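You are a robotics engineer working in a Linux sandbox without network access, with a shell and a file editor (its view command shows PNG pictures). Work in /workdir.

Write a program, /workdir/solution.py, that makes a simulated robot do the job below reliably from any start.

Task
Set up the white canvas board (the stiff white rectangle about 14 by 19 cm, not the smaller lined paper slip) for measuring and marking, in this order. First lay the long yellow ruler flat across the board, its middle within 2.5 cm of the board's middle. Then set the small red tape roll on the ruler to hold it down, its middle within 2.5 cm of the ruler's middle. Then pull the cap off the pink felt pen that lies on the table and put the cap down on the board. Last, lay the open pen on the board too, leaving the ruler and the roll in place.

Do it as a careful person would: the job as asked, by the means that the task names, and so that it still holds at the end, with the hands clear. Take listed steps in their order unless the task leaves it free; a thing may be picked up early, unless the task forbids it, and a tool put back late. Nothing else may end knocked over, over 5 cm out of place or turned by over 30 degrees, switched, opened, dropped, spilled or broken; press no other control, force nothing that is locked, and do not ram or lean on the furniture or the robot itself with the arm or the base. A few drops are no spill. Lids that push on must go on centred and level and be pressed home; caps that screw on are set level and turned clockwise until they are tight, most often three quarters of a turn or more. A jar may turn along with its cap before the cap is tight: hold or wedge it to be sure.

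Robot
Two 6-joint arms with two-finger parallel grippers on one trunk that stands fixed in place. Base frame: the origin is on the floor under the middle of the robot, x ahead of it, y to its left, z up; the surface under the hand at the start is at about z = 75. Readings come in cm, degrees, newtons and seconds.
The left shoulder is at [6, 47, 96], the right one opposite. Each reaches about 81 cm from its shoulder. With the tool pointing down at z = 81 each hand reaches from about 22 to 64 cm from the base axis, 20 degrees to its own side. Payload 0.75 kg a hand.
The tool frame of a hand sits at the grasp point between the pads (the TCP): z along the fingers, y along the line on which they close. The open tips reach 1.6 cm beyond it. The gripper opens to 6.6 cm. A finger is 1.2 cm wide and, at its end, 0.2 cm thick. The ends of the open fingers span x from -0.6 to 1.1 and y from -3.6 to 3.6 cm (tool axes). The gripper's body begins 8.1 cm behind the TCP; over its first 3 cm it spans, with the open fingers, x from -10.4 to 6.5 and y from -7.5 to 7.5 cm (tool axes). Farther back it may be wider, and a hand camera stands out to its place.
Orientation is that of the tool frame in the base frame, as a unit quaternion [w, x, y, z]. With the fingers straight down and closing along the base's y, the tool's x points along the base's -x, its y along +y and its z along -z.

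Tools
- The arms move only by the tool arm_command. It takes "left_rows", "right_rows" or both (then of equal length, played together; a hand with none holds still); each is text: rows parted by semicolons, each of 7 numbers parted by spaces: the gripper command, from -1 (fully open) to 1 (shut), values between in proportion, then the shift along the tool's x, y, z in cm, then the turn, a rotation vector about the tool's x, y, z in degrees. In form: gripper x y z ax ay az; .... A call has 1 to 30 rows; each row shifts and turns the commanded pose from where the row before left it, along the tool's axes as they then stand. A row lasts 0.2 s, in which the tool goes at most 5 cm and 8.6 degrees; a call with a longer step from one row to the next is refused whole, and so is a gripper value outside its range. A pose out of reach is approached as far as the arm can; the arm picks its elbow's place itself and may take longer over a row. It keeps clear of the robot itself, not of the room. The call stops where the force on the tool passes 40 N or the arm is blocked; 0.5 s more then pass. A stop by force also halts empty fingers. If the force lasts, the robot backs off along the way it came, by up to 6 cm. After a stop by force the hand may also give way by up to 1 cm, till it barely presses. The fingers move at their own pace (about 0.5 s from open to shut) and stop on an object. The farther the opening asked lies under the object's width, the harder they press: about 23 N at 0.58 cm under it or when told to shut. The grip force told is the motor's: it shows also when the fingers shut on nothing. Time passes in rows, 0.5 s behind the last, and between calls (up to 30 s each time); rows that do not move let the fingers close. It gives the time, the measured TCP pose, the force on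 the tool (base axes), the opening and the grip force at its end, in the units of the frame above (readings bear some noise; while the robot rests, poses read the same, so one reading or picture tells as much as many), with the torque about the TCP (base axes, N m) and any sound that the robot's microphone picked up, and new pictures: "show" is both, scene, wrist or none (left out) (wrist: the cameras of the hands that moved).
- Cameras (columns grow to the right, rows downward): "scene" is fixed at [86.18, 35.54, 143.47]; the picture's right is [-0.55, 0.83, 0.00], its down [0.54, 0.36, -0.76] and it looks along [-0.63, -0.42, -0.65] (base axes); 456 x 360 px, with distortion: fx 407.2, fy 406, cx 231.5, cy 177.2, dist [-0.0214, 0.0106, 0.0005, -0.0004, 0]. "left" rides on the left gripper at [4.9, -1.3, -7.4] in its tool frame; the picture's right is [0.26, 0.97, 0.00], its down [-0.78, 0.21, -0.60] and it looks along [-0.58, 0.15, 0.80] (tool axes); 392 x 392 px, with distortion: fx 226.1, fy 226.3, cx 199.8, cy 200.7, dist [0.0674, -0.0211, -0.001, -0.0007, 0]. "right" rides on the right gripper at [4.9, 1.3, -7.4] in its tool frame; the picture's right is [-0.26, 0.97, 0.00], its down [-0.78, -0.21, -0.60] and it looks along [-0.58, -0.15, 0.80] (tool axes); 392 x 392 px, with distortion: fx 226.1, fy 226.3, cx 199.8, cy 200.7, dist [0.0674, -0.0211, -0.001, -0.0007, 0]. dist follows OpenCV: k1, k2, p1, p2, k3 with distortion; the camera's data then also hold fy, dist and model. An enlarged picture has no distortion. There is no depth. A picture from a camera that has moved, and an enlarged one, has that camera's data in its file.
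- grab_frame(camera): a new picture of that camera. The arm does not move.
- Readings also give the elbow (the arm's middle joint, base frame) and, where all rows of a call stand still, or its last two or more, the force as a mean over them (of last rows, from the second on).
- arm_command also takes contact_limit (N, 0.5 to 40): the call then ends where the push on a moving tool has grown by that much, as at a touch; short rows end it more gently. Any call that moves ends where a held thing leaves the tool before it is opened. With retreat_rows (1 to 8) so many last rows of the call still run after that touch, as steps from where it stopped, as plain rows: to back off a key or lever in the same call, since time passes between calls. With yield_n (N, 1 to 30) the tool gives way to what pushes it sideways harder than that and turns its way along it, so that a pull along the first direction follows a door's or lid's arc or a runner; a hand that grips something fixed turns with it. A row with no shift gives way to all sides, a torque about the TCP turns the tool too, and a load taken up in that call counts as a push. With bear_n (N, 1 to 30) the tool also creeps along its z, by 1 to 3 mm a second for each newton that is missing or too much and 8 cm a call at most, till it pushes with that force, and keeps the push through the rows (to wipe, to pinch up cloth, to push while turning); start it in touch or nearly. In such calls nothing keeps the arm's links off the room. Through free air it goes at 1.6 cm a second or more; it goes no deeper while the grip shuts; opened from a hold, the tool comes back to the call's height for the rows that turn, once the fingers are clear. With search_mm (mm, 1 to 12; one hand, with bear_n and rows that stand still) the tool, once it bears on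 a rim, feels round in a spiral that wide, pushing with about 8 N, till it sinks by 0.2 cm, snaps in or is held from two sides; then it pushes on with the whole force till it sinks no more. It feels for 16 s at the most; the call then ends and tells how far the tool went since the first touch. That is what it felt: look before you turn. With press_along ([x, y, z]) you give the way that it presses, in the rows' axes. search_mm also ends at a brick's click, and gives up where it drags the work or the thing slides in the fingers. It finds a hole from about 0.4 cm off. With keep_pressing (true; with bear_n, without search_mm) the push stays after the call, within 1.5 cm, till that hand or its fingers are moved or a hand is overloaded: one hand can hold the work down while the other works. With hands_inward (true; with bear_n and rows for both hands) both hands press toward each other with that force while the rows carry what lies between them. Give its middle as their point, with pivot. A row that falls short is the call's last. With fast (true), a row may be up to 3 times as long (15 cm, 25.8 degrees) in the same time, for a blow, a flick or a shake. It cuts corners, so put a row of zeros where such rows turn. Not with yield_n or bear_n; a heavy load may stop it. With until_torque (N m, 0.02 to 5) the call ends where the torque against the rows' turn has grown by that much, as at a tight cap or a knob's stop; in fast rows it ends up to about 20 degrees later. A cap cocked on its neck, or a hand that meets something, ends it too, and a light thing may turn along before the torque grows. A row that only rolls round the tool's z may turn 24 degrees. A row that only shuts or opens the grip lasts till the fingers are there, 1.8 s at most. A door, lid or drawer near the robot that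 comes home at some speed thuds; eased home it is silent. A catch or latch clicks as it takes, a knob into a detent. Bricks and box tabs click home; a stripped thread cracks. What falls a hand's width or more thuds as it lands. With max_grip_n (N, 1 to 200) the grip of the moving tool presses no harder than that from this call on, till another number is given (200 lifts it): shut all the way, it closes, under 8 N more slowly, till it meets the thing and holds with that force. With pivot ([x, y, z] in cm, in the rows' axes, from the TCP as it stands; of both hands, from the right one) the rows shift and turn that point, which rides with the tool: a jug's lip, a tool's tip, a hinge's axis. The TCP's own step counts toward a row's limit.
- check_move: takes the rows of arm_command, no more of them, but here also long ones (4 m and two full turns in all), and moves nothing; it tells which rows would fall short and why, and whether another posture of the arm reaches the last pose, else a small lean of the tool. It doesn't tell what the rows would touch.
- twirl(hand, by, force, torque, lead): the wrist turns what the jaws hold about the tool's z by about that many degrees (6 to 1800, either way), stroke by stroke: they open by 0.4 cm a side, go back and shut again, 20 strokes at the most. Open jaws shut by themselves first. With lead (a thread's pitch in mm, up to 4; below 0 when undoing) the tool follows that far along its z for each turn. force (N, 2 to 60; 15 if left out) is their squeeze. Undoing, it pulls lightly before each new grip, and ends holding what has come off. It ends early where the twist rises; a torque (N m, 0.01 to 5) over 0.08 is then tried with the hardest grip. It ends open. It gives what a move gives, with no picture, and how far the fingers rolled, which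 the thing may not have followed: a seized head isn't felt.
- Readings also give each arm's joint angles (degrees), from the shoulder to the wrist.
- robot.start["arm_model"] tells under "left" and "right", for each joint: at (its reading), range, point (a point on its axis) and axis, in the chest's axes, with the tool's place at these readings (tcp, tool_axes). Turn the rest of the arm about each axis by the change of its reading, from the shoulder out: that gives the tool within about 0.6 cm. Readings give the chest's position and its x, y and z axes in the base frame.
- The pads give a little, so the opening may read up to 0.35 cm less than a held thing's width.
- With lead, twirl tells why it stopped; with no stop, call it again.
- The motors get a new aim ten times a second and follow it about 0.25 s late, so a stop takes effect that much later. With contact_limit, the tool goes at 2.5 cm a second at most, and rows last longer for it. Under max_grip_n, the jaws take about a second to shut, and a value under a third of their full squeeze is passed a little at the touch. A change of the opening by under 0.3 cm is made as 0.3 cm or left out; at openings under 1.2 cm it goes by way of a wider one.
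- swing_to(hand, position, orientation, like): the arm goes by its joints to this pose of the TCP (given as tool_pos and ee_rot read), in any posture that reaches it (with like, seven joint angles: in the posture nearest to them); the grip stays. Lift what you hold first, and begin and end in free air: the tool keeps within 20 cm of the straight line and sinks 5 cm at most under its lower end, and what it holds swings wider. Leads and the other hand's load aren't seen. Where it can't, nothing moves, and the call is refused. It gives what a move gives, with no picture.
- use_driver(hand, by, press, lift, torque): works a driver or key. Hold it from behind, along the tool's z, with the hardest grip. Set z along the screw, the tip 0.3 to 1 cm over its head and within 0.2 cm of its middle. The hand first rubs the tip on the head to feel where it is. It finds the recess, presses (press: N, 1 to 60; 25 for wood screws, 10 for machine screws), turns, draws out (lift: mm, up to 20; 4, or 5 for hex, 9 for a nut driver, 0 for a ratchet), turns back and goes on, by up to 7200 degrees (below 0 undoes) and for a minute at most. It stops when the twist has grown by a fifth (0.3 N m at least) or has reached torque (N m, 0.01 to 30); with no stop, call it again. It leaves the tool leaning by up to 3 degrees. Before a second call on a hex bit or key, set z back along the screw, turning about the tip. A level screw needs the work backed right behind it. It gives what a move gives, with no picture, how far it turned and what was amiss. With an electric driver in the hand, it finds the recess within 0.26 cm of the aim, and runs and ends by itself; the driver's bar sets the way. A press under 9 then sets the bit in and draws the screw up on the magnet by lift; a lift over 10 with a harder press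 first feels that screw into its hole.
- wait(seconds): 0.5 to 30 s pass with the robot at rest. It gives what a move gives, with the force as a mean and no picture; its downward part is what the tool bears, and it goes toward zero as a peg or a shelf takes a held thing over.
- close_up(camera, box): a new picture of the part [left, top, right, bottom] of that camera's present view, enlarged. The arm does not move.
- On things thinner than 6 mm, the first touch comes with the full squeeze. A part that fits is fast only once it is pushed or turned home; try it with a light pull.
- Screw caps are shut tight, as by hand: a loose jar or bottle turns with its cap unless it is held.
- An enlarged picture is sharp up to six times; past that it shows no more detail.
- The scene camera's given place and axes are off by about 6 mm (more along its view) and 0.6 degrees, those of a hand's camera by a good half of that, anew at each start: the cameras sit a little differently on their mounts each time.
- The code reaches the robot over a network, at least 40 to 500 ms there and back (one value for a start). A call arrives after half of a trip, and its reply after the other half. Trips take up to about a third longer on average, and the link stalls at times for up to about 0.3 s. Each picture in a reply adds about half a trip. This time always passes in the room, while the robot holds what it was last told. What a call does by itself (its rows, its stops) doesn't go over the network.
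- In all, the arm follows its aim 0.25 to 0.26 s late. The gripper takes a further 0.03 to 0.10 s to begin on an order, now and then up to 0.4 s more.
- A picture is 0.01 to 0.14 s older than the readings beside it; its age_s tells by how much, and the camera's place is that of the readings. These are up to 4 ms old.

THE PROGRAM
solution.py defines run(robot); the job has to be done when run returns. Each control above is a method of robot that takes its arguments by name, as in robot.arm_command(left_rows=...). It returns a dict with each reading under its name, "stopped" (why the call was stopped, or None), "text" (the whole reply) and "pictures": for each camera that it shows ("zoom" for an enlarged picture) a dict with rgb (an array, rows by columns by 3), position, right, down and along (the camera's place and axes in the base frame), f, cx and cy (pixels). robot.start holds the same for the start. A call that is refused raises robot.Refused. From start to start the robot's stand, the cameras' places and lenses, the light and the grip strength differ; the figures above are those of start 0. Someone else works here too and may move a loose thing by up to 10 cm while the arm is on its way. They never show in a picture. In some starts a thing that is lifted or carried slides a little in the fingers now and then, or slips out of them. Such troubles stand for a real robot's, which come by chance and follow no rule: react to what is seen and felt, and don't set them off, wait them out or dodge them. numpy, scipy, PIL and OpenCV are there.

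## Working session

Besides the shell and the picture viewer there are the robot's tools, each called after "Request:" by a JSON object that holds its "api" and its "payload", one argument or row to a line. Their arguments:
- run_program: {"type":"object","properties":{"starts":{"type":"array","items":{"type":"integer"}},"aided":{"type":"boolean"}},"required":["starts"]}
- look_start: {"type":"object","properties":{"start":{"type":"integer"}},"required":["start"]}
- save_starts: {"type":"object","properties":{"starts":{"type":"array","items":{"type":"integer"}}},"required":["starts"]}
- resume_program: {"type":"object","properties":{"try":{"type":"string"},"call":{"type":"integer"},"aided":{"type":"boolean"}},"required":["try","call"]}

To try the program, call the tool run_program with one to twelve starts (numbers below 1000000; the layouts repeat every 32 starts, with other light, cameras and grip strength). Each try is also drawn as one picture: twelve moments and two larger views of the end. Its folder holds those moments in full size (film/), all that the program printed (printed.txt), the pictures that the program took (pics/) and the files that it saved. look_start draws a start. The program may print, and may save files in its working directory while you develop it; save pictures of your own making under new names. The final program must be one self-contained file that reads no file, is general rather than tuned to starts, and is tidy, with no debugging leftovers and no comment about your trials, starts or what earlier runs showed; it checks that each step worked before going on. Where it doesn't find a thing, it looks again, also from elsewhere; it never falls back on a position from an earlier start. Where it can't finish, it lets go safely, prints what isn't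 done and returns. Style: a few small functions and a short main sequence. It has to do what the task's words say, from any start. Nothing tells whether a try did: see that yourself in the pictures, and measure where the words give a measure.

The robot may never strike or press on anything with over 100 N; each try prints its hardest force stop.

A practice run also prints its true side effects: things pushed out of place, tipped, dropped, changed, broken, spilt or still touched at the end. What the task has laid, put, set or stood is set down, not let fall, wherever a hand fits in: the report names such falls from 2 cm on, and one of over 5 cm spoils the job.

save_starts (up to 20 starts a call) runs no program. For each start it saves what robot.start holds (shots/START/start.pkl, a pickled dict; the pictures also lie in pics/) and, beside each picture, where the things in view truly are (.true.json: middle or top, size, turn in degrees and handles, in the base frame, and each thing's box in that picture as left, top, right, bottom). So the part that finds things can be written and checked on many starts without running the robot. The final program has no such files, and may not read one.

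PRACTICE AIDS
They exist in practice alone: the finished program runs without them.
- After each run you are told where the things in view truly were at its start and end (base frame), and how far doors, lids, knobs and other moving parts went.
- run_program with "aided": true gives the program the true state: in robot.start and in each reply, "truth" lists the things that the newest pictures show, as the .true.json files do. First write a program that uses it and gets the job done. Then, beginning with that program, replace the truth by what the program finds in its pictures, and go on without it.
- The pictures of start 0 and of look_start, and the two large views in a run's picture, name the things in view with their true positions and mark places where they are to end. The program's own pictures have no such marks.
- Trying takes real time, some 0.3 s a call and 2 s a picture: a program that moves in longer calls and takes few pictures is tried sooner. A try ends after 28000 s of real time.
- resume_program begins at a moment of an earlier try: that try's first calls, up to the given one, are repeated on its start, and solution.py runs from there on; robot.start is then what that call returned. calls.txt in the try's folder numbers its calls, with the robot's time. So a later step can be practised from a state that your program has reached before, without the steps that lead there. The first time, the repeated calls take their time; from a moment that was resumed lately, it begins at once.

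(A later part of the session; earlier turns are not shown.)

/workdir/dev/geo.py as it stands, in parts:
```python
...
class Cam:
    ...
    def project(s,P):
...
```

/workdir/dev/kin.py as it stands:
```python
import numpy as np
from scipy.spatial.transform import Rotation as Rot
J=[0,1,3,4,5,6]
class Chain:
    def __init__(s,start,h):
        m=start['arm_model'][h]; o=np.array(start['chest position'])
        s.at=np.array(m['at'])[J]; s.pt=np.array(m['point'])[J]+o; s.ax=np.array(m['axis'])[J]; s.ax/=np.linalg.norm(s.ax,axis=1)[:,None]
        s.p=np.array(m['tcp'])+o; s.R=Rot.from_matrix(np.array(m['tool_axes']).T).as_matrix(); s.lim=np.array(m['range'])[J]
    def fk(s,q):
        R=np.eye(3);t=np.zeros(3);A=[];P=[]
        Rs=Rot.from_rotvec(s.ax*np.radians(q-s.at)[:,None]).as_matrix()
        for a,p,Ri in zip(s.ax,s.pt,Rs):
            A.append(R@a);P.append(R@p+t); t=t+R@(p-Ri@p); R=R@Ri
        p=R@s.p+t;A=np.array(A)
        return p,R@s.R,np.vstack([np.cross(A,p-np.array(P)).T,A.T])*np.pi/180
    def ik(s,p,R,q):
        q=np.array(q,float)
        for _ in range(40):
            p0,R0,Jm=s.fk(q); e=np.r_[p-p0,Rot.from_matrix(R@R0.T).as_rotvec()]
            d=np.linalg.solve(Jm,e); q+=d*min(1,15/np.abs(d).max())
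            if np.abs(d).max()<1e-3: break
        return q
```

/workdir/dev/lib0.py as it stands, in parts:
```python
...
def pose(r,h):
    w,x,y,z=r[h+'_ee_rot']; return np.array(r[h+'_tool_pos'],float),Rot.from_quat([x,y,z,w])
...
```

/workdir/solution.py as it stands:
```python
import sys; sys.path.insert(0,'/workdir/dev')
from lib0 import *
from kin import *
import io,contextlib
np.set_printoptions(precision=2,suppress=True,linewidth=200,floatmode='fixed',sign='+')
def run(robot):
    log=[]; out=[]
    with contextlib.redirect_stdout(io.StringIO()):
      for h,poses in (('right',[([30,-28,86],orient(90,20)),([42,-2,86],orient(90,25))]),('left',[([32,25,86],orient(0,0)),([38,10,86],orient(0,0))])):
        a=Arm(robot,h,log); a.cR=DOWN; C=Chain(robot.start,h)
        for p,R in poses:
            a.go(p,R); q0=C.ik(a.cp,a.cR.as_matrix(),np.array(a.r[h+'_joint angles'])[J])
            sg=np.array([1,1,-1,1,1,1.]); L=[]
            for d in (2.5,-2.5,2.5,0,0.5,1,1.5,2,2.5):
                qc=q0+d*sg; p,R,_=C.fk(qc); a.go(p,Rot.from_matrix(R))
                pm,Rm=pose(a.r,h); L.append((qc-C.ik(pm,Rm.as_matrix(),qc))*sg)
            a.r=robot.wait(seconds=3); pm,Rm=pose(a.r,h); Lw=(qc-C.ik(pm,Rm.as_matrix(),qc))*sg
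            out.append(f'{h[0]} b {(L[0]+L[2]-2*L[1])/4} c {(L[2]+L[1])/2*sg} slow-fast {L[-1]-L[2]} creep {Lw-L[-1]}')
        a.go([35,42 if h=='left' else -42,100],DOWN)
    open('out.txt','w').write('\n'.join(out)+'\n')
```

```bash
cd /workdir; cat > dev/t_fing.py <<'E'
import sys; sys.path.insert(0,'dev')
from geo import *; from lib0 import pose
from scipy.optimize import least_squares
np.set_printoptions(precision=2,suppress=True,linewidth=200)
def toolcam(pic,r,h):
    c=Cam(pic); p,R=pose(r,h); c.p=R.inv().apply(c.p-p); c.R=R.as_matrix().T@c.R; return c
def lines(c,s):
    g=cv2.resize(c.rgb.max(2),None,fx=4,fy=4,interpolation=cv2.INTER_CUBIC)
    m=(g<135).astype(np.uint8)
    C=c.project(np.array([[0.6,s*3.3,1.6],[-0.6,s*3.3,1.6]]))*4+1.5
    cs=max((k[:,0] for k in cv2.findContours(m,cv2.RETR_LIST,cv2.CHAIN_APPROX_NONE)[0] if len(k)>300),key=lambda k:-np.linalg.norm(k-C.mean(0),axis=1).min())
    R=2.2*np.linalg.norm(C[0]-C[1])+20
    i=np.linalg.norm(cs-C.mean(0),axis=1).argmin(); cs=np.roll(cs,len(cs)//2-i,0); i=len(cs)//2
    seg=cs[max(0,i-int(R)):i+int(R)]
    ap=cv2.approxPolyDP(seg[:,None].astype(np.int32),6,False)[:,0]
    if len(ap)!=4: return None
    if ap[1,1]>ap[2,1]: ap=ap[::-1];seg=seg[::-1]
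    idx=[np.abs(seg-a).sum(1).argmin() for a in ap]; Ls=[]
    for a,b in zip(idx[:-1],idx[1:]):
        q=(seg[a+(b-a)//5:b-(b-a)//5]-1.5)/4; v=cv2.fitLine(q.astype(np.float32),cv2.DIST_L2,0,.01,.01).ravel(); Ls.append(np.cross([v[2],v[3],1],[v[2]+v[0],v[3]+v[1],1]))
    X=[np.cross(Ls[k],Ls[k+1]) for k in (0,1)]; X=[x[:2]/x[2] for x in X]
    e=[(ap[k]-1.5)/4-X[j] for k,j in ((0,0),(3,1))]; L=np.linalg.norm(X[0]-X[1])
    return np.array([X[0]+e[0]/np.linalg.norm(e[0])*L,X[0],X[1],X[1]+e[1]/np.linalg.norm(e[1])*L])
D=[]
for st in range(32):
    r=pickle.load(open(f'shots/{st}/start.pkl','rb'))
    for h in ('left','right'):
        c=toolcam(r['pictures'][h],r,h); o=[lines(c,s) for s in (1,-1)]
        if o[0] is None or o[1] is None: continue
        D.append((h,c,np.array(o)))
print(len(D))
def fit(c,o,Mo):
    f=lambda t:(c.project(Mo-t)-o[:,1:3]).ravel()
    s=least_squares(f,np.zeros(3)); return s.x,s.fun
Mo=np.array([[[0.6,s*3.3,1.6],[-0.6,s*3.3,1.6]] for s in (1,-1)])
for h in ('left','right'):
    R=[(fit(c,o,Mo),c,o) for hh,c,o in D if hh==h]; med=np.median([r[0][1] for r in R],0)
    R=[r for r in R if np.abs(r[0][1]-med).max()<1.5]
    T=np.array([r[0][0] for r in R]); print(h,len(R),'mount',R[0][1].p,'t mean',T.mean(0),'sd',T.std(0),'res',np.mean([r[0][1] for r in R],0),np.std([r[0][1] for r in R],0).max())
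    P=[]
    for (t,_),c,o in R:
        n=cv2.undistortPoints(o.reshape(-1,1,2),c.K,c.dist)[:,0]; ray=np.c_[n,np.ones(8)]@c.R.T
        z=np.array([0.7,1.6,1.6,0.7]*2); p=c.p+t; P.append(p+ray*((z-p[2])/ray[:,2])[:,None])
    print(np.mean(P,0), np.std(P,0).max())
E
python3 dev/t_fing.py
```

```text
5
left 1 mount [ 4.81 -1.34 -7.43] t mean [-0.03 -0.09 -0.31] sd [0. 0. 0.] res [ 0.79 -1.76 -1.41  1.32  0.62 -1.41 -0.17  2.03] 0.0
[[ 0.67  3.77  0.7 ]
 [ 0.51  3.31  1.6 ]
 [-0.51  3.33  1.6 ]
 [-0.97  3.51  0.7 ]
 [ 0.66 -3.92  0.7 ]
 [ 0.53 -3.32  1.6 ]
 [-0.5  -3.3   1.6 ]
 [-1.02 -3.46  0.7 ]] 0.0
right 4 mount [ 4.85  1.36 -7.39] t mean [-0.48 -0.07 -0.17] sd [0.35 0.12 0.34] res [-0.78 -1.94  0.13  2.37 -0.67 -2.    1.5   1.85] 0.4930522033076154
[[ 0.64  3.9   0.7 ]
 [ 0.51  3.33  1.6 ]
 [-0.49  3.3   1.6 ]
 [-1.01  3.47  0.7 ]
 [ 0.67 -3.78  0.7 ]
 [ 0.5  -3.32  1.6 ]
 [-0.49 -3.32  1.6 ]
 [-0.96 -3.51  0.7 ]] 0.07709027571843072
```

```bash
cd /workdir; cat > dev/p1_base.py <<'E'
"""Set up the canvas board: ruler across it, tape roll on the ruler, then pen cap and open pen on it.

The arms' readings are off by centimetres and degrees, so everything is done in the scene camera's
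frame: its close-ups give a map of the table's grain, and a hand finds its true pose by fitting its
own camera's picture to that map. Lengths are in cm and angles in degrees; a hand's place is the
point between its fingertips.
"""
import copy
from collections import namedtuple
from itertools import product

import cv2
import numpy as np
from scipy.spatial.transform import Rotation

TABLE = 75.0
TIP = 1.6                 # the fingertips lie this far beyond the TCP
WIDE = 6.6                # the full opening
UP = np.array([0.0, 0.0, 1.0])


class Trouble(Exception):
    """A step did not go as planned."""


# ---------------------------------------------------------------- geometry

def wrap(angle):
    return (angle + 180.0) % 360.0 - 180.0


def heading(yaw):
    return np.array([np.cos(np.radians(yaw)), np.sin(np.radians(yaw))])


def bearing(vector):
    return np.degrees(np.arctan2(vector[1], vector[0]))


def about_z(angle):
    c, s = heading(angle)
    return np.array([[c, -s, 0], [s, c, 0], [0, 0, 1]])


def about_y(angle):
    c, s = heading(angle)
    return np.array([[c, 0, s], [0, 1, 0], [-s, 0, c]])


def turned(vector):
    return Rotation.from_rotvec(vector, degrees=True).as_matrix()


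def turn_of(axes):
    return Rotation.from_matrix(axes).as_rotvec(degrees=True)


def attitude(yaw, lean):
    """Tool axes with the hand's camera looking along yaw and the fingers leaning that way by lean."""
    return about_z(yaw) @ about_y(180.0 - lean)


def yaw_of(axes):
    return bearing(axes[:, 1]) - 90.0


def blur(image, sigma):
    return cv2.GaussianBlur(image, (0, 0), sigma)


def widen(mask, size):
    return cv2.dilate(mask.astype(np.uint8), cv2.getStructuringElement(cv2.MORPH_ELLIPSE, (size, size))) > 0


def grid(corner, shape, step):
    """The places (rows by columns by 2) of the cells of a top view."""
    return np.asarray(corner) + step * np.moveaxis(np.indices(shape), 0, -1)


class View:
    """A picture with its camera."""

    def __init__(self, picture):
        self.rgb = picture["rgb"].astype(np.float32)
        self.place = np.array(picture["position"], float)
        self.axes = turned(turn_of(np.array([picture[k] for k in ("right", "down", "along")]).T))
        self.focus = np.array([picture["f"], picture.get("fy", picture["f"])])
        self.middle = np.array([picture["cx"], picture["cy"]])

    def moved(self, shift, turn):
        view = copy.copy(self)
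        view.place, view.axes = self.place + shift, turned(turn) @ self.axes
        return view

    def pixels(self, points):
        local = (points - self.place) @ self.axes
        return self.middle + self.focus * local[..., :2] / np.maximum(local[..., 2:], 1e-3)

    def sample(self, image, points):
        """The image's values at these points (rows by columns by 3); NaN outside the picture."""
        at = np.clip(self.pixels(points), -9, 9999).astype(np.float32)
        return cv2.remap(image, at, None, cv2.INTER_LINEAR, borderValue=[np.nan] * 4)

    def top(self, image, cells, height):
        return self.sample(image, np.dstack([cells, np.full(cells.shape[:2], height)]))

    def without_dark(self, image, margin):
        """The image with NaN on the dark arms and the floor."""
        return np.where(widen(self.rgb.max(2) < 90, margin), np.float32("nan"), image)


def merged(layers):
    """The mean of top views, each where it has values."""
    count = np.isfinite(layers).sum(0)
    return np.where(count, np.nansum(layers, 0) / np.maximum(count, 1), np.nan).astype(np.float32)


# ---------------------------------------------------------------- where a hand's camera truly is

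class GrainMap:
    """The table's grain as the scene camera sees it from above."""
    STEP, CORNER, SHAPE = 0.1, np.array([10.0, -60.0]), (700, 1200)

    def __init__(self):
        self.slopes = np.zeros(self.SHAPE + (2,), np.float32)
        self.weight = np.zeros(self.SHAPE, np.float32)

    def grain(self, view, first, shape):
        """Brightness slopes of the bare table, of even strength, and where they count."""
        light = view.without_dark(blur(np.log(view.rgb.mean(2) + 8), 0.8), 7)
        cells = grid(self.CORNER + self.STEP * np.array(first), 2 * np.array(shape), self.STEP / 2)
        top = view.top(light, cells, TABLE)
        top[np.linalg.norm(cells - view.place[:2], axis=2) > 2.2 * (view.place[2] - TABLE)] = np.nan
        slopes = np.dstack(np.gradient(blur(np.nan_to_num(top), 2.2)[::2, ::2], self.STEP))
        edges = np.isnan(top[::2, ::2]) | (np.linalg.norm(slopes, axis=2) > 0.33)
        valid = (~widen(edges, 7)).astype(np.float32)
        slopes *= valid[..., None]
        slopes -= blur(slopes, 6) * (valid / (blur(valid, 6) + 1e-4))[..., None]
        strength = np.sqrt(blur((slopes ** 2).sum(2), 15) / (blur(valid, 15) + 1e-4)) + 0.01
        return np.clip(slopes / strength[..., None], -3, 3), valid

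    def add(self, view):
        slopes, valid = self.grain(view, (0, 0), self.SHAPE)
        self.slopes += (slopes - self.slopes) * (valid / np.maximum(self.weight + valid, 1))[..., None]
        self.weight += valid

    def window(self, view):
        """The first cell and the size of the square of the map that a hand's camera sees."""
        height = view.place[2] - TABLE
        middle = view.place[:2] + 0.7 * height * view.axes[:2, 2] / max(-view.axes[2, 2], 0.7)
        size = int(np.clip(2.6 * height, 24, 44) / self.STEP)
        first = np.clip((middle - self.CORNER) / self.STEP - size / 2, 0, np.array(self.SHAPE) - size)
        return first.astype(int), size

    @staticmethod
    def drift(view, spots, moves):
        """How far table spots would be misplaced for each camera move (shift and turn)."""
        rays = np.c_[spots, np.full(len(spots), TABLE)] - view.place
        rays = np.einsum("mij,nj->mni", turned(moves[:, 3:]), rays)
        places = view.place + moves[:, :3]
        reach = (TABLE - places[:, 2:]) / np.minimum(rays[..., 2], -1e-3)
        return places[:, None, :2] + rays[..., :2] * reach[..., None] - spots

    def search(self, view, skip, reach, turn, rise):
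        """The view moved to the best of many trial poses, by matching patches of grain."""
        (i, j), size = self.window(view)
        r, patch, cell = int(reach / self.STEP / skip), 30 // skip, self.STEP * skip
        pad = r * skip
        known = np.pad(self.slopes, ((pad, pad), (pad, pad), (0, 0)))[i:i + size + 2 * pad, j:j + size + 2 * pad]
        seen, valid = self.grain(view, (i, j), (size, size))
        seen, known = (np.ascontiguousarray(blur(a, 0.6 * skip)[::skip, ::skip]) for a in (seen, known))
        spots, scores = [], []
        for a, b in product(range(0, len(seen) - patch + 1, patch), repeat=2):
            cells = np.argwhere(valid[::skip, ::skip][a:a + patch, b:b + patch])
            if len(cells) > patch * patch / 4:
                spots.append(self.CORNER + self.STEP * np.array([i, j]) + cell * (cells.mean(0) + (a, b)))
                scores.append(cv2.matchTemplate(known[a:a + patch + 2 * r, b:b + patch + 2 * r],
                                                seen[a:a + patch, b:b + patch], cv2.TM_CCORR))
        if len(spots) < 4:
            return view
        moves = np.random.default_rng(0).normal(size=(2500, 6)) * [0, 0, rise, turn, turn, turn]
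        drift = self.drift(view, np.array(spots), moves)
        moves[:, :2] = -drift.mean(1)
        drift = np.clip(np.rint((drift + moves[:, None, :2]) / cell).astype(int), -r, r) + r
        shifted = np.lib.stride_tricks.sliding_window_view(
            np.pad(scores, ((0, 0), (r, r), (r, r))), (2 * r + 1, 2 * r + 1), (1, 2))
        total = sum(shifted[k, drift[:, k, 0], drift[:, k, 1]] for k in range(len(spots)))
        best, a, b = np.unravel_index(total.argmax(), total.shape)
        return view.moved(moves[best, :3] + [(a - r) * cell, (b - r) * cell, 0], moves[best, 3:])

    def polish(self, view, sigma):
        """One least-squares step: the moved view, its likeness to the map and its pose's covariance."""
        (i, j), size = self.window(view)
        seen, valid = self.grain(view, (i, j), (size, size))
        both = ~widen(valid * self.weight[i:i + size, j:j + size] == 0, 3)
        cells = 2 * np.argwhere(both[::2, ::2])
        if len(cells) < 500:
            return view, 0.0, None
        at = tuple(cells.T)
        seen, known = blur(seen, sigma), blur(self.slopes[i:i + size, j:j + size], sigma)
        flow = self.drift(view, self.CORNER + self.STEP * (cells + (i, j)), 0.01 * np.eye(6)) / 0.01
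        a, b = (np.einsum("dnc,mnd->mnc", [g[at] for g in np.gradient(image, self.STEP, axis=(0, 1))],
                          flow).reshape(6, -1) for image in (seen, known))
        seen, known = seen[at].ravel(), known[at].ravel()
        firmness = (a @ b.T + b @ a.T) / 2 + 0.08 * (a @ a.T + b @ b.T)
        if np.linalg.eigvalsh(firmness)[0] <= 0:
            return view, 0.0, None
        move = np.linalg.solve(firmness, (a + b) @ (seen - known) / 2)
        likeness = seen @ known / np.sqrt((seen @ seen) * (known @ known))
        return view.moved(move[:3], move[3:]), likeness, 6 * np.var(seen - known) * np.linalg.inv(firmness)

    def locate(self, view, doubt):
        """The view at its true pose and that pose's covariance, or None. Doubt (cm) sets the search."""
        if doubt > 1:
            view = self.search(view, 2, doubt, 3.5, 0.7)
        view = self.search(view, 1, 1.2, 1.2, 0.3)
        for sigma in (1.5, 1.5, 1.5, 0.7, 0.7, 0.7):
            view, likeness, spread = self.polish(view, sigma)
        self.note = likeness
        return (view, spread) if likeness > 0.25 else None


def finger_offset(view, opening):
    """How far the fingertips lie from where the view (in tool axes) puts them, and the fit's score."""
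    outline = np.array([[1.05, 0.3, 0.0], [0.5, 0.0, TIP], [-0.5, 0.0, TIP], [-0.6, 0.0, 0.2]]) + [0, opening / 2, 0]
    edges, outward = [], []
    for finger in (outline, outline * [1, -1, 1]):
        for a, b in zip(finger, finger[1:]):
            normal = np.cross(b - a, a - view.place)
            normal *= np.sign(normal @ (a - finger.mean(0))) / np.linalg.norm(normal)
            edges += list(np.linspace(a, b, 8)[1:-1])
            outward += [normal] * 6
    light, offset = np.log(view.rgb.max(2) + 30), np.zeros(3)
    for step, gap in ((0.1, 0.15), (0.025, 0.05)):
        trials = offset + step * np.array(list(product(range(-12, 13), repeat=3)))
        outer, inner = (view.sample(blur(light, 8 * gap), trials[:, None] + edges + side * gap * np.array(outward))
                        for side in (1, -1))
        scores = np.clip(np.nan_to_num(outer - inner), -1.2, 1.2).mean(1)
        offset = trials[scores > scores.max() - 0.01].mean(0)
    return offset, scores.max()

E
cat > dev/p2_things.py <<'E'

# ---------------------------------------------------------------- finding things

def paleness(rgb):
    return rgb.min(2) / (rgb.max(2) + 1)


def redness(rgb):
    return (rgb[..., 0] + rgb[..., 2] - 2 * rgb[..., 1]) / (rgb.max(2) + 1)


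def yellowness(rgb):
    return -redness(rgb)


def pinkness(rgb):
    red, green, blue = np.moveaxis(rgb / (rgb.max(2, keepdims=True) + 1), 2, 0)
    return np.clip(np.minimum(red - green, 2 * (blue - green) + 0.1), 0, None)


# level: the height of the outline that is matched; contrast: the step in colour that counts as an edge
Kind = namedtuple("Kind", "name length width height level colour contrast")
BOARD = Kind("board", 18.0, 13.0, 0.4, 0.4, paleness, 0.2)
RULER = Kind("ruler", 31.2, 3.4, 0.3, 0.3, yellowness, 0.12)
ROLL = Kind("roll", 4.1, 4.1, 1.5, 1.5, redness, 0.12)
PEN = Kind("pen", 15.0, 0.95, 1.0, 0.5, paleness, 0.2)
CAP = Kind("cap", 3.4, 1.05, 1.1, 0.55, pinkness, 0.05)


class Spot(namedtuple("Spot", "xy yaw floor")):
    """Where a thing lies: its middle, the direction of its length and the height of what bears it."""

    def point(self, along, across=0.0):
        return self.xy + np.multiply.outer(along, heading(self.yaw)) + np.multiply.outer(across, heading(self.yaw + 90))

    def local(self, xy):
        return (xy - self.xy) @ about_z(self.yaw)[:2, :2]

    def gap(self, kind, xy):
        """How far these places lie outside a thing of this kind that lies here (below 0: inside)."""
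        if kind is ROLL:
            return np.linalg.norm(xy - self.xy, axis=-1) - kind.width / 2
        out = np.abs(self.local(xy)) - (kind.length / 2, kind.width / 2)
        return np.linalg.norm(np.maximum(out, 0), axis=-1) + np.minimum(out.max(-1), 0)


def outline(kind):
    """Points on a thing's edges and their outward directions, in its own axes."""
    if kind is ROLL:
        around = heading(np.arange(0, 360, 20)).T
        return np.r_[around * kind.width / 2, around * kind.width * 0.35], np.r_[around, -around]
    points, normals = [], []
    for side in (1, -1):
        along = np.linspace(-0.46, 0.46, 16 if kind.length > 5 else 6) * kind.length
        across = np.linspace(-0.25, 0.25, 8 if kind.width > 5 else 3) * kind.width
        points += [(a, side * kind.width / 2) for a in along] + [(side * kind.length / 2, a) for a in across]
        normals += [(0, side)] * len(along) + [(side, 0)] * len(across)
    return np.array(points), np.array(normals, float)


def edge_probes(kind, spot, eye, gap):
    """Pairs of offsets from a thing's middle, just inside and outside its outline as seen from eye."""
    points, normals = (a @ about_z(-spot.yaw)[:2, :2] for a in outline(kind))
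    slant = ((eye[:2] - spot.xy - points) * normals).sum(1) / (eye[2] - spot.floor)
    flank = np.minimum(np.maximum(slant * kind.level, -slant * (kind.height - kind.level)), 1.5 * kind.height)
    if kind is ROLL:
        flank[len(flank) // 2:] = 0
    inward = min(gap, 0.3 if kind is ROLL else 0.35 * kind.width)
    return points - normals * inward, points + normals * (gap + flank)[:, None]


def match(kind, views, guess, reach, swing, step):
    """The best fit of a thing's outline within reach (cm) and swing (degrees) of the guess.

    Returns the spot, the share of the outline in sight that shows an edge, and the share in sight.
    """
    gap = max(2 * step, 0.3)
    r, pad = int(reach / step), int((np.hypot(kind.length, kind.width) / 2 + gap + 1.5 * kind.height) / step) + 2
    cells = grid(guess.xy - step * (r + pad), (2 * (r + pad) + 1,) * 2, step)
    top = merged([v.top(v.without_dark(blur(kind.colour(v.rgb), 0.7), 3), cells, guess.floor + kind.level)
                  for v in views]) / kind.contrast
    windows = np.lib.stride_tricks.sliding_window_view(top, (2 * r + 1, 2 * r + 1))
    turn = np.degrees(2.5 * step / kind.length)
    yaws = guess.yaw + turn * np.arange(-int(swing / turn), int(swing / turn) + 1) * (kind is not ROLL)
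    yaws = np.unique(yaws)
    edge, sight = np.zeros((2, len(yaws), 2 * r + 1, 2 * r + 1), np.float32)
    for k, yaw in enumerate(yaws):
        probes = np.rint(np.array(edge_probes(kind, guess._replace(yaw=yaw), views[0].place, gap)) / step)
        for inner, outer in zip(*probes.astype(int) + pad):
            rise = np.clip(windows[tuple(inner)] - windows[tuple(outer)], -1, 1)
            sight[k] += (rise == rise) / probes.shape[1]
            edge[k] += cv2.patchNaNs(rise, 0) / probes.shape[1]
    score = edge - 0.4 * sight
    best = np.unravel_index(score.argmax(), score.shape)
    plateau = np.argwhere(score > score[best] - 0.08 * sight[best] - 1e-6)
    plateau = plateau[np.abs(plateau - best).max(1) <= 10]
    k, a, b = np.average(plateau, 0, score[tuple(plateau.T)] - score[best] + 0.08 * sight[best] + 1e-5)
    spot = Spot(guess.xy + step * (np.array([a, b]) - r), np.interp(k, range(len(yaws)), yaws), guess.floor)
    return spot, edge[best] / max(sight[best], 1e-6), sight[best]

E
cat > dev/p3_arm.py <<'E'

# ---------------------------------------------------------------- moving

class Arm:
    """One arm, moved in the scene camera's frame in spite of its joints' friction and offsets."""

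    def __init__(self, robot, side, grain):
        self.robot, self.side, self.grain = robot, side, grain
        model = robot.start["arm_model"][side]
        joints = np.array([model["point"][k] for k in (1, 3, 5)] + [model["tcp"]])
        self.shoulder = joints[0] + robot.start["chest position"]
        self.upper, self.fore, self.hand = np.linalg.norm(np.diff(joints, axis=0), axis=1) + [0, 0, TIP]
        self.take_in(robot.start)
        self.aim = self.read                          # the pose last commanded
        self.way = np.zeros(6)                        # the side of its friction band on which each joint stands
        self.opening = WIDE                           # the opening last commanded
        self.fixes = []                               # (joint angles, error of the readings, its covariance)
        self.fingers, self.fingers_score = np.zeros(3), 0.0
        eye = View(robot.start["pictures"][side])
        self.mount = (eye.place - self.read[0]) @ self.read[1], self.read[1].T @ eye.axes

    def take_in(self, reply):
        axes = Rotation.from_quat(np.roll(reply[f"{self.side}_ee_rot"], -1)).as_matrix()
        self.read = np.array(reply[f"{self.side}_tool_pos"]) + TIP * axes[:, 2], axes
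        self.width = reply[f"{self.side}_grip_width"]

    def pose_at(self, q):
        upper = about_z(q[0]) @ about_y(q[1])
        fore = upper @ about_y(q[2])
        axes = fore @ about_z(q[3]) @ about_y(q[4]) @ about_z(q[5])
        return self.shoulder + self.upper * upper[:, 2] + self.fore * fore[:, 2] + self.hand * axes[:, 2], axes

    def joints_at(self, place, axes):
        wrist = place - self.hand * axes[:, 2] - self.shoulder
        elbow = np.arccos(np.clip((wrist @ wrist - self.upper ** 2 - self.fore ** 2) / (2 * self.upper * self.fore), -1, 1))
        shoulder = bearing([wrist[2], np.hypot(*wrist[:2])]) - bearing(
            [self.upper + self.fore * np.cos(elbow), self.fore * np.sin(elbow)])
        rest = (about_z(bearing(wrist)) @ about_y(shoulder + np.degrees(elbow))).T @ axes
        return np.array([bearing(wrist), shoulder, np.degrees(elbow), bearing(rest[:, 2]),
                         np.degrees(np.arccos(np.clip(rest[2, 2], -1, 1))), bearing([-rest[2, 0], rest[2, 1]])])

    def strain(self, place, axes):
        """How near a pose is to the arm's limits: 0 at ease, infinite out of reach."""
        q = self.joints_at(place, axes)
        slack = np.array([q[1] - 70, 55 - q[2], q[2] - 145, abs(q[3]) - 70, 30 - q[4], q[4] - 100, abs(q[5]) - 120])
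        slack = np.maximum(slack / [8, 25, 15, 45, 17, 20, 40], 0)
        return (slack ** 2).sum() if slack.max() < 1 else np.inf

    def error_causes(self, q):
        """How offsets of the joints, the hand's mount and the scene camera show in the hand's pose."""
        place, axes = self.pose_at(q)
        moves = [np.r_[p - place, turn_of(a @ axes.T)] for p, a in map(self.pose_at, q + np.eye(6))]
        tilts = [np.r_[np.radians(np.cross(e, place - [40, 0, TABLE])), e] for e in np.eye(3)]
        return np.array([2 * m for m in moves] + tilts + list(np.eye(6)[:3]) + list(0.4 * np.c_[axes.T, np.zeros((3, 3))])).T

    def error_at(self, q):
        """The shift and turn from the readings to the truth, from the fixes so far."""
        if not self.fixes:
            return np.zeros(6)
        angles, errors, spreads = zip(*self.fixes[-20:])
        angles = np.array(angles + (q,))
        causes = np.vstack([self.error_causes(a) for a in angles])
        apart = (((angles[:, None] - angles) / [15, 15, 15, 40, 40, 40]) ** 2).sum(2)
        joint = causes @ causes.T + np.kron(np.exp(-apart / 2), np.diag([0.2] * 3 + [0.6] * 3) ** 2)
        for k, spread in enumerate(spreads):
            joint[6 * k:6 * k + 6, 6 * k:6 * k + 6] += spread + np.diag([0.04] * 3 + [0.2] * 3) ** 2 * (len(spreads) - k)
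        return joint[-6:, :-6] @ np.linalg.solve(joint[:-6, :-6], np.ravel(errors))

    def pose(self):
        """The fingertips' true place and axes."""
        error = self.error_at(self.joints_at(*self.read))
        axes = turned(error[3:]) @ self.read[1]
        return self.read[0] + error[:3] + axes @ self.fingers, axes

    def reading_for(self, place, axes):
        reading = place, axes
        for _ in range(2):
            error = self.error_at(self.joints_at(*reading))
            reading = place - axes @ self.fingers - error[:3], turned(-error[3:]) @ axes
        return reading

    def look(self):
        """Take a picture and fix the hand's true pose from it; gives the view and whether that worked."""
        raw = View(self.robot.close_up(camera=self.side, box=[56, 0, 344, 288])["pictures"]["zoom"])
        axes = raw.axes @ self.mount[1].T
        place = raw.place - axes @ self.mount[0]
        if self.width > WIDE - 0.1:
            local = raw.moved(self.mount[0] + TIP * UP - raw.place, turn_of(axes.T))
            offset, score = finger_offset(local, self.width)
            if score > self.fingers_score:
                self.fingers, self.fingers_score = offset, score
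        q = self.joints_at(place, axes)
        error = self.error_at(q)
        view = raw.moved(error[:3] + (turned(error[3:]) - np.eye(3)) @ (raw.place - place), error[3:])
        found = (self.fixes and self.grain.locate(view, 1)) or self.grain.locate(view, 4.5)
        if not found:
            return view, False
        view, spread = found
        turn = view.axes @ raw.axes.T
        lever = turn @ (place - raw.place)
        carry = np.eye(6)
        carry[:3, 3:] = np.radians(np.cross(np.eye(3), lever)).T
        self.fixes.append((q, np.r_[view.place + lever - place, turn_of(turn)], carry @ spread @ carry.T))
        return view, True

    def rows(self, poses):
        """Rows that lead the commanded pose through these poses."""
        rows, (place, axes) = [], self.aim
        for next_place, next_axes in poses:
            shift = (next_place - TIP * next_axes[:, 2] - place + TIP * axes[:, 2]) @ axes
            row = np.r_[1 - 2 * self.opening / WIDE, shift, turn_of(axes.T @ next_axes)]
            rows.append(" ".join(f"{value:.4f}" for value in row))
            place, axes = next_place, next_axes
        return rows

    def play(self, poses, **options):
        """Command these poses, one a row; raises Trouble if the call is stopped."""
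        for first in range(0, len(poses), 30):
            part, lag = poses[first:first + 30], self.aim[0] - self.read[0]
            reply = self.robot.arm_command(**{f"{self.side}_rows": "; ".join(self.rows(part))}, **options)
            self.take_in(reply)
            if reply["stopped"]:
                self.aim = min([self.aim] + part, key=lambda pose: np.linalg.norm(pose[0] - self.read[0] - lag))
                self.aim = self.read[0] + lag, self.aim[1]
                raise Trouble(f"the {self.side} hand {reply['stopped']}")
            self.aim = part[-1]

    def line(self, place, axes, pace):
        """Poses from the present reading to this one, eased in and out, turning the way the wrist can."""
        start, start_axes = self.read
        yaws = [yaw_of(start_axes), yaw_of(axes)]
        rests = about_z(-yaws[0]) @ start_axes, about_z(-yaws[1]) @ axes
        for k, pose in enumerate((self.read, (place, axes))):
            waist = self.joints_at(*pose)[0]
            yaws[k] = waist + wrap(yaws[k] - waist)
        tilt = turn_of(rests[1] @ rests[0].T)
        count = 2 + int(1.5 * max(np.linalg.norm(place - start) / pace,
                                  (abs(yaws[1] - yaws[0]) + np.linalg.norm(tilt)) / min(3 * pace, 6)))
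        shares = (1 - np.cos(np.linspace(0, np.pi, count + 1)[1:])) / 2
        return [(start + s * (place - start), about_z(yaws[0] + s * (yaws[1] - yaws[0])) @ turned(s * tilt) @ rests[0])
                for s in shares]

    def leads(self, readings):
        """The commands that bring about these readings: each joint is led by its friction's band."""
        last = self.joints_at(*self.read)
        lag, way, poses = wrap(self.joints_at(*self.aim) - last), self.way, []
        for reading in readings:
            q = self.joints_at(*reading)
            band = np.array([0.15, 0.7 + 0.4 * np.sin(np.radians(q[1])) ** 2, 0.42, 0.15, 0.2, 0.12])
            before, way = way, np.clip(way + wrap(q - last) / 0.1, -1, 1)
            lag, last = lag + band * (way - before), q
            poses.append(self.pose_at(q + lag))
        self.way = way
        return poses

    def move(self, place, axes, pace=2.5):
        """Go straight to this true pose, by at most pace (cm) a row."""
        poses = self.leads(self.line(*self.reading_for(place, axes), pace))
        self.play(poses + poses[-1:])

    def settle(self, place, axes, within, pace=1.0):
        """Go to this true pose and correct what is left, down to within (cm) if the friction allows."""
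        for _ in range(4):
            self.move(place, axes, pace)
            now, now_axes = self.pose()
            if np.linalg.norm(now - place) < within and np.linalg.norm(turn_of(now_axes.T @ axes)) < 1.2:
                return
        if np.linalg.norm(now - place) > 1.0:
            raise Trouble(f"the {self.side} hand does not get to its place")

    def set_opening(self, opening, rows=1, **options):
        """Bring the commanded opening to this width in so many steps."""
        steps = [f"{1 - 2 * width / WIDE:.4f} 0 0 0 0 0 0" for width in np.linspace(self.opening, opening, rows + 1)[1:]]
        self.take_in(self.robot.arm_command(**{f"{self.side}_rows": "; ".join(steps + steps[-1:] * 2)}, **options))
        self.opening = opening

    def can_reach(self, *poses):
        """Whether the robot itself finds these true poses in reach and clear of its own body."""
        route = [pose for target in poses for pose in self.line(*self.reading_for(*target), 99)[-1:]]
        return "every row is in reach" in self.robot.check_move(**{f"{self.side}_rows": "; ".join(self.rows(route))})["text"]

E
cat > dev/hooks.py <<'E'

# ================= development wrapper
import pickle as _pk, time as _tm, traceback as _tb
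np.set_printoptions(precision=2,suppress=True,linewidth=220)
_OUT=[];_LOG=[]
def dbg(*a): _OUT.append(' '.join(str(x) for x in a))
def _truth(names=('ruler','canvas board','paper tape roll','felt pen','felt pen cap')):
    for _,_,r in _LOG[::-1]:
        if 'truth' in r:
            return {t['name']:t for t in r['truth'] if t['name'] in names and not (t['centre'][1]<-44 and t['centre'][2]>80)}
    return {}
class _Spy:
    def __init__(s,robot): s._r=robot; s.start=robot.start; s.Refused=robot.Refused; _LOG.append(('start',{},robot.start))
    def __getattr__(s,n):
        def f(**k):
            r=getattr(s._r,n)(**k); _LOG.append((n,k,r)); return r
        return f
def _F(h):
    for _,_,r in _LOG[::-1]:
        if h+'_ft_force' in r: return np.array(r[h+'_ft_force']),r[h+'_gripper_force']
_move=Arm.move
def _m(s,p,R,pace=2.5):
    try: _move(s,p,R,pace)
    finally:
        n,nR=s.pose(); dbg(f'#{len(_LOG)-1}',s.side[0],'move',p,'err',n-p,turn_of(nR@R.T).round(1),'F',_F(s.side)[0],'w',s.width)
Arm.move=_m
_look=Arm.look
def _l(s):
    b=s.pose(); t=_tm.process_time(); v,ok=_look(s); a=s.pose()
    dbg(f'#{len(_LOG)-1}',s.side[0],'LOOK',ok,'like %.2f'%getattr(s.grain,'note',0),'at',a[0],'chg',a[0]-b[0],turn_of(a[1]@b[1].T).round(1),'fing',s.fingers,'%.2f'%s.fingers_score,'%.1fs'%(_tm.process_time()-t))
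    _LOG[-1][2]['view']=(v.place,v.axes,ok)
    return v,ok
Arm.look=_l
_so=Arm.set_opening
def _s(s,o,*a,**k):
    _so(s,o,*a,**k); dbg(f'#{len(_LOG)-1}',s.side[0],'open',o,'w',s.width,'grip',_F(s.side)[1],'F',_F(s.side)[0],'at',s.pose()[0],_LOG[-1][2]['stopped'] or '',{k:(t['centre'],t['yaw'],t['tilt']) for k,t in _truth().items() if np.linalg.norm(np.array(t['centre'])-s.pose()[0])<12})
Arm.set_opening=_s
_run=run
def run(robot):
    try: _run(_Spy(robot))
    except Exception: dbg(_tb.format_exc()); print(_tb.format_exc()[-600:])
    open('out.txt','w').write('\n'.join(_OUT)+'\n'); _pk.dump(_LOG,open('log.pkl','wb'))
E
cat > dev/x1.py <<'E'

def tiles(robot,zoom=2.6):
    eye=View(robot.start['pictures']['scene']); size=np.array(eye.rgb.shape[1::-1])
    pts=np.array(list(product(np.arange(18,66,2.),np.arange(-48,40,2.),[TABLE])))
    uv=eye.pixels(pts); uv=uv[((uv>0)&(uv<size)).all(1)]; box=size/zoom; out=[]
    while len(uv)>12:
        corners=np.array(list(product(*[np.linspace(0,s-b,25) for s,b in zip(size,box)])))
        inside=((uv>corners[:,None]+2)&(uv<corners[:,None]+box-2)).all(2)
        k=inside.sum(1).argmax()
        if inside[k].sum()<12: break
        out.append(View(robot.close_up(camera='scene',box=[int(v) for v in np.r_[corners[k],corners[k]+box]])['pictures']['zoom'])); uv=uv[~inside[k]]
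    return out
def run(robot):
    G=GrainMap(); L,R=Arm(robot,'left',G),Arm(robot,'right',G)
    T=_truth()
    for a,s in((L,1),(R,-1)): a.move(np.array([33,46*s,114.]),attitude(0,0))
    V=tiles(robot); dbg('tiles',len(V))
    for v in V: G.add(v)
    S={}
    for k in (BOARD,RULER,ROLL,PEN,CAP):
        t=_tm.process_time(); s,e,g=match(k,V,Spot(np.array([40.,-5]),0,TABLE),40,90,0.25); s,e2,g2=match(k,V,s,1,4,0.08); S[k]=s
        dbg(k.name,s,e,g,e2,g2,_tm.process_time()-t)
    def visit(a,k,shift,yaw,lean):
        s=S[k]; A=attitude(yaw,lean); P=lambda z:np.r_[s.xy+shift*heading(yaw),TABLE+0.5*abs(np.sin(np.radians(lean)))+z]
        a.move(P(14),A)
        for z in (8,3):
            a.move(P(z),A,1.5); v,ok=a.look(); m=match(k,[v],s,2,8,0.08); dbg('   found',m[0].xy-s.xy,m[0].yaw-s.yaw,m[1:])
        if m[1]<0.7: a.move(P(14),A); return
        a.settle(P(1.0),A,0.15); a.settle(P(0.1),A,0.1); a.look()
        for i in range(5):
            a.play([(a.aim[0]-0.15*UP,a.aim[1])]*2); dbg('   press',a.pose()[0]-P(0),_F(a.side)[0])
        a.look()
        a.set_opening(0,3); a.move(P(1.0),A,0.6); a.move(P(4),A,1); a.look(); a.set_opening(0)
        a.settle(P(1.0),A,0.15); a.settle(P(0.1),A,0.1); a.set_opening(k.width+1,3);  a.move(P(1.0),A,0.6); a.move(P(14),A); a.set_opening(WIDE)
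    visit(R,RULER,-4,90,15); visit(R,PEN,-3.5,0,30); visit(L,ROLL,0,0,0)
E
cat > dev/build.sh <<'E'
cd /workdir/dev; cat p1_base.py p2_things.py p3_arm.py "$@" > ../solution.py; python3 -c "import ast;ast.parse(open('../solution.py').read())"
E
sh dev/build.sh x1.py hooks.py
python3 - <<'E'
import sys,pickle; sys.path.insert(0,'/workdir')
from solution import *
class Fake: pass
for h in ('left','right'):
    O=[]
    for st in range(32):
        f=Fake(); f.start=pickle.load(open(f'/workdir/shots/{st}/start.pkl','rb')); a=Arm(f,h,None)
        raw=View(f.start['pictures'][h]); local=raw.moved(a.mount[0]+TIP*UP-raw.place,turn_of(a.read[1].T))
        o,s=finger_offset(local,6.6); O.append([*o,s])
    O=np.array(O); print(h,O.mean(0),O.std(0),np.sort(O[:,3])[:5],np.abs(O[:,:3]).max(0))
    q=a.joints_at(*a.read); print(q,f.start[h+'_joint angles'],a.pose_at(q)[0]-a.read[0],turn_of(a.pose_at(q)[1].T@a.read[1]))
E
```

```text
left [0.29 0.03 0.03 0.66] [0.33 0.25 0.4  0.11] [0.4  0.42 0.48 0.51 0.53] [0.82 0.65 1.08]
[-52.55  30.82  58.29   0.08  91.55 -52.43] [52.5, 19.6, 0.0, 69.5, 0.0, 91.7, 52.3] [ 0. -0.  0.] [ 0. -0.  0.]
right [ 0.39  0.   -0.    0.68] [0.32 0.23 0.34 0.07] [0.54 0.58 0.59 0.61 0.61] [1.02 0.55 0.73]
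[34.74 25.03 73.72 -0.12 81.88 34.64] [34.7, 13.8, 0.0, 84.9, 0.0, 81.9, 34.6] [-0. -0.  0.] [-0. -0.  0.]
```

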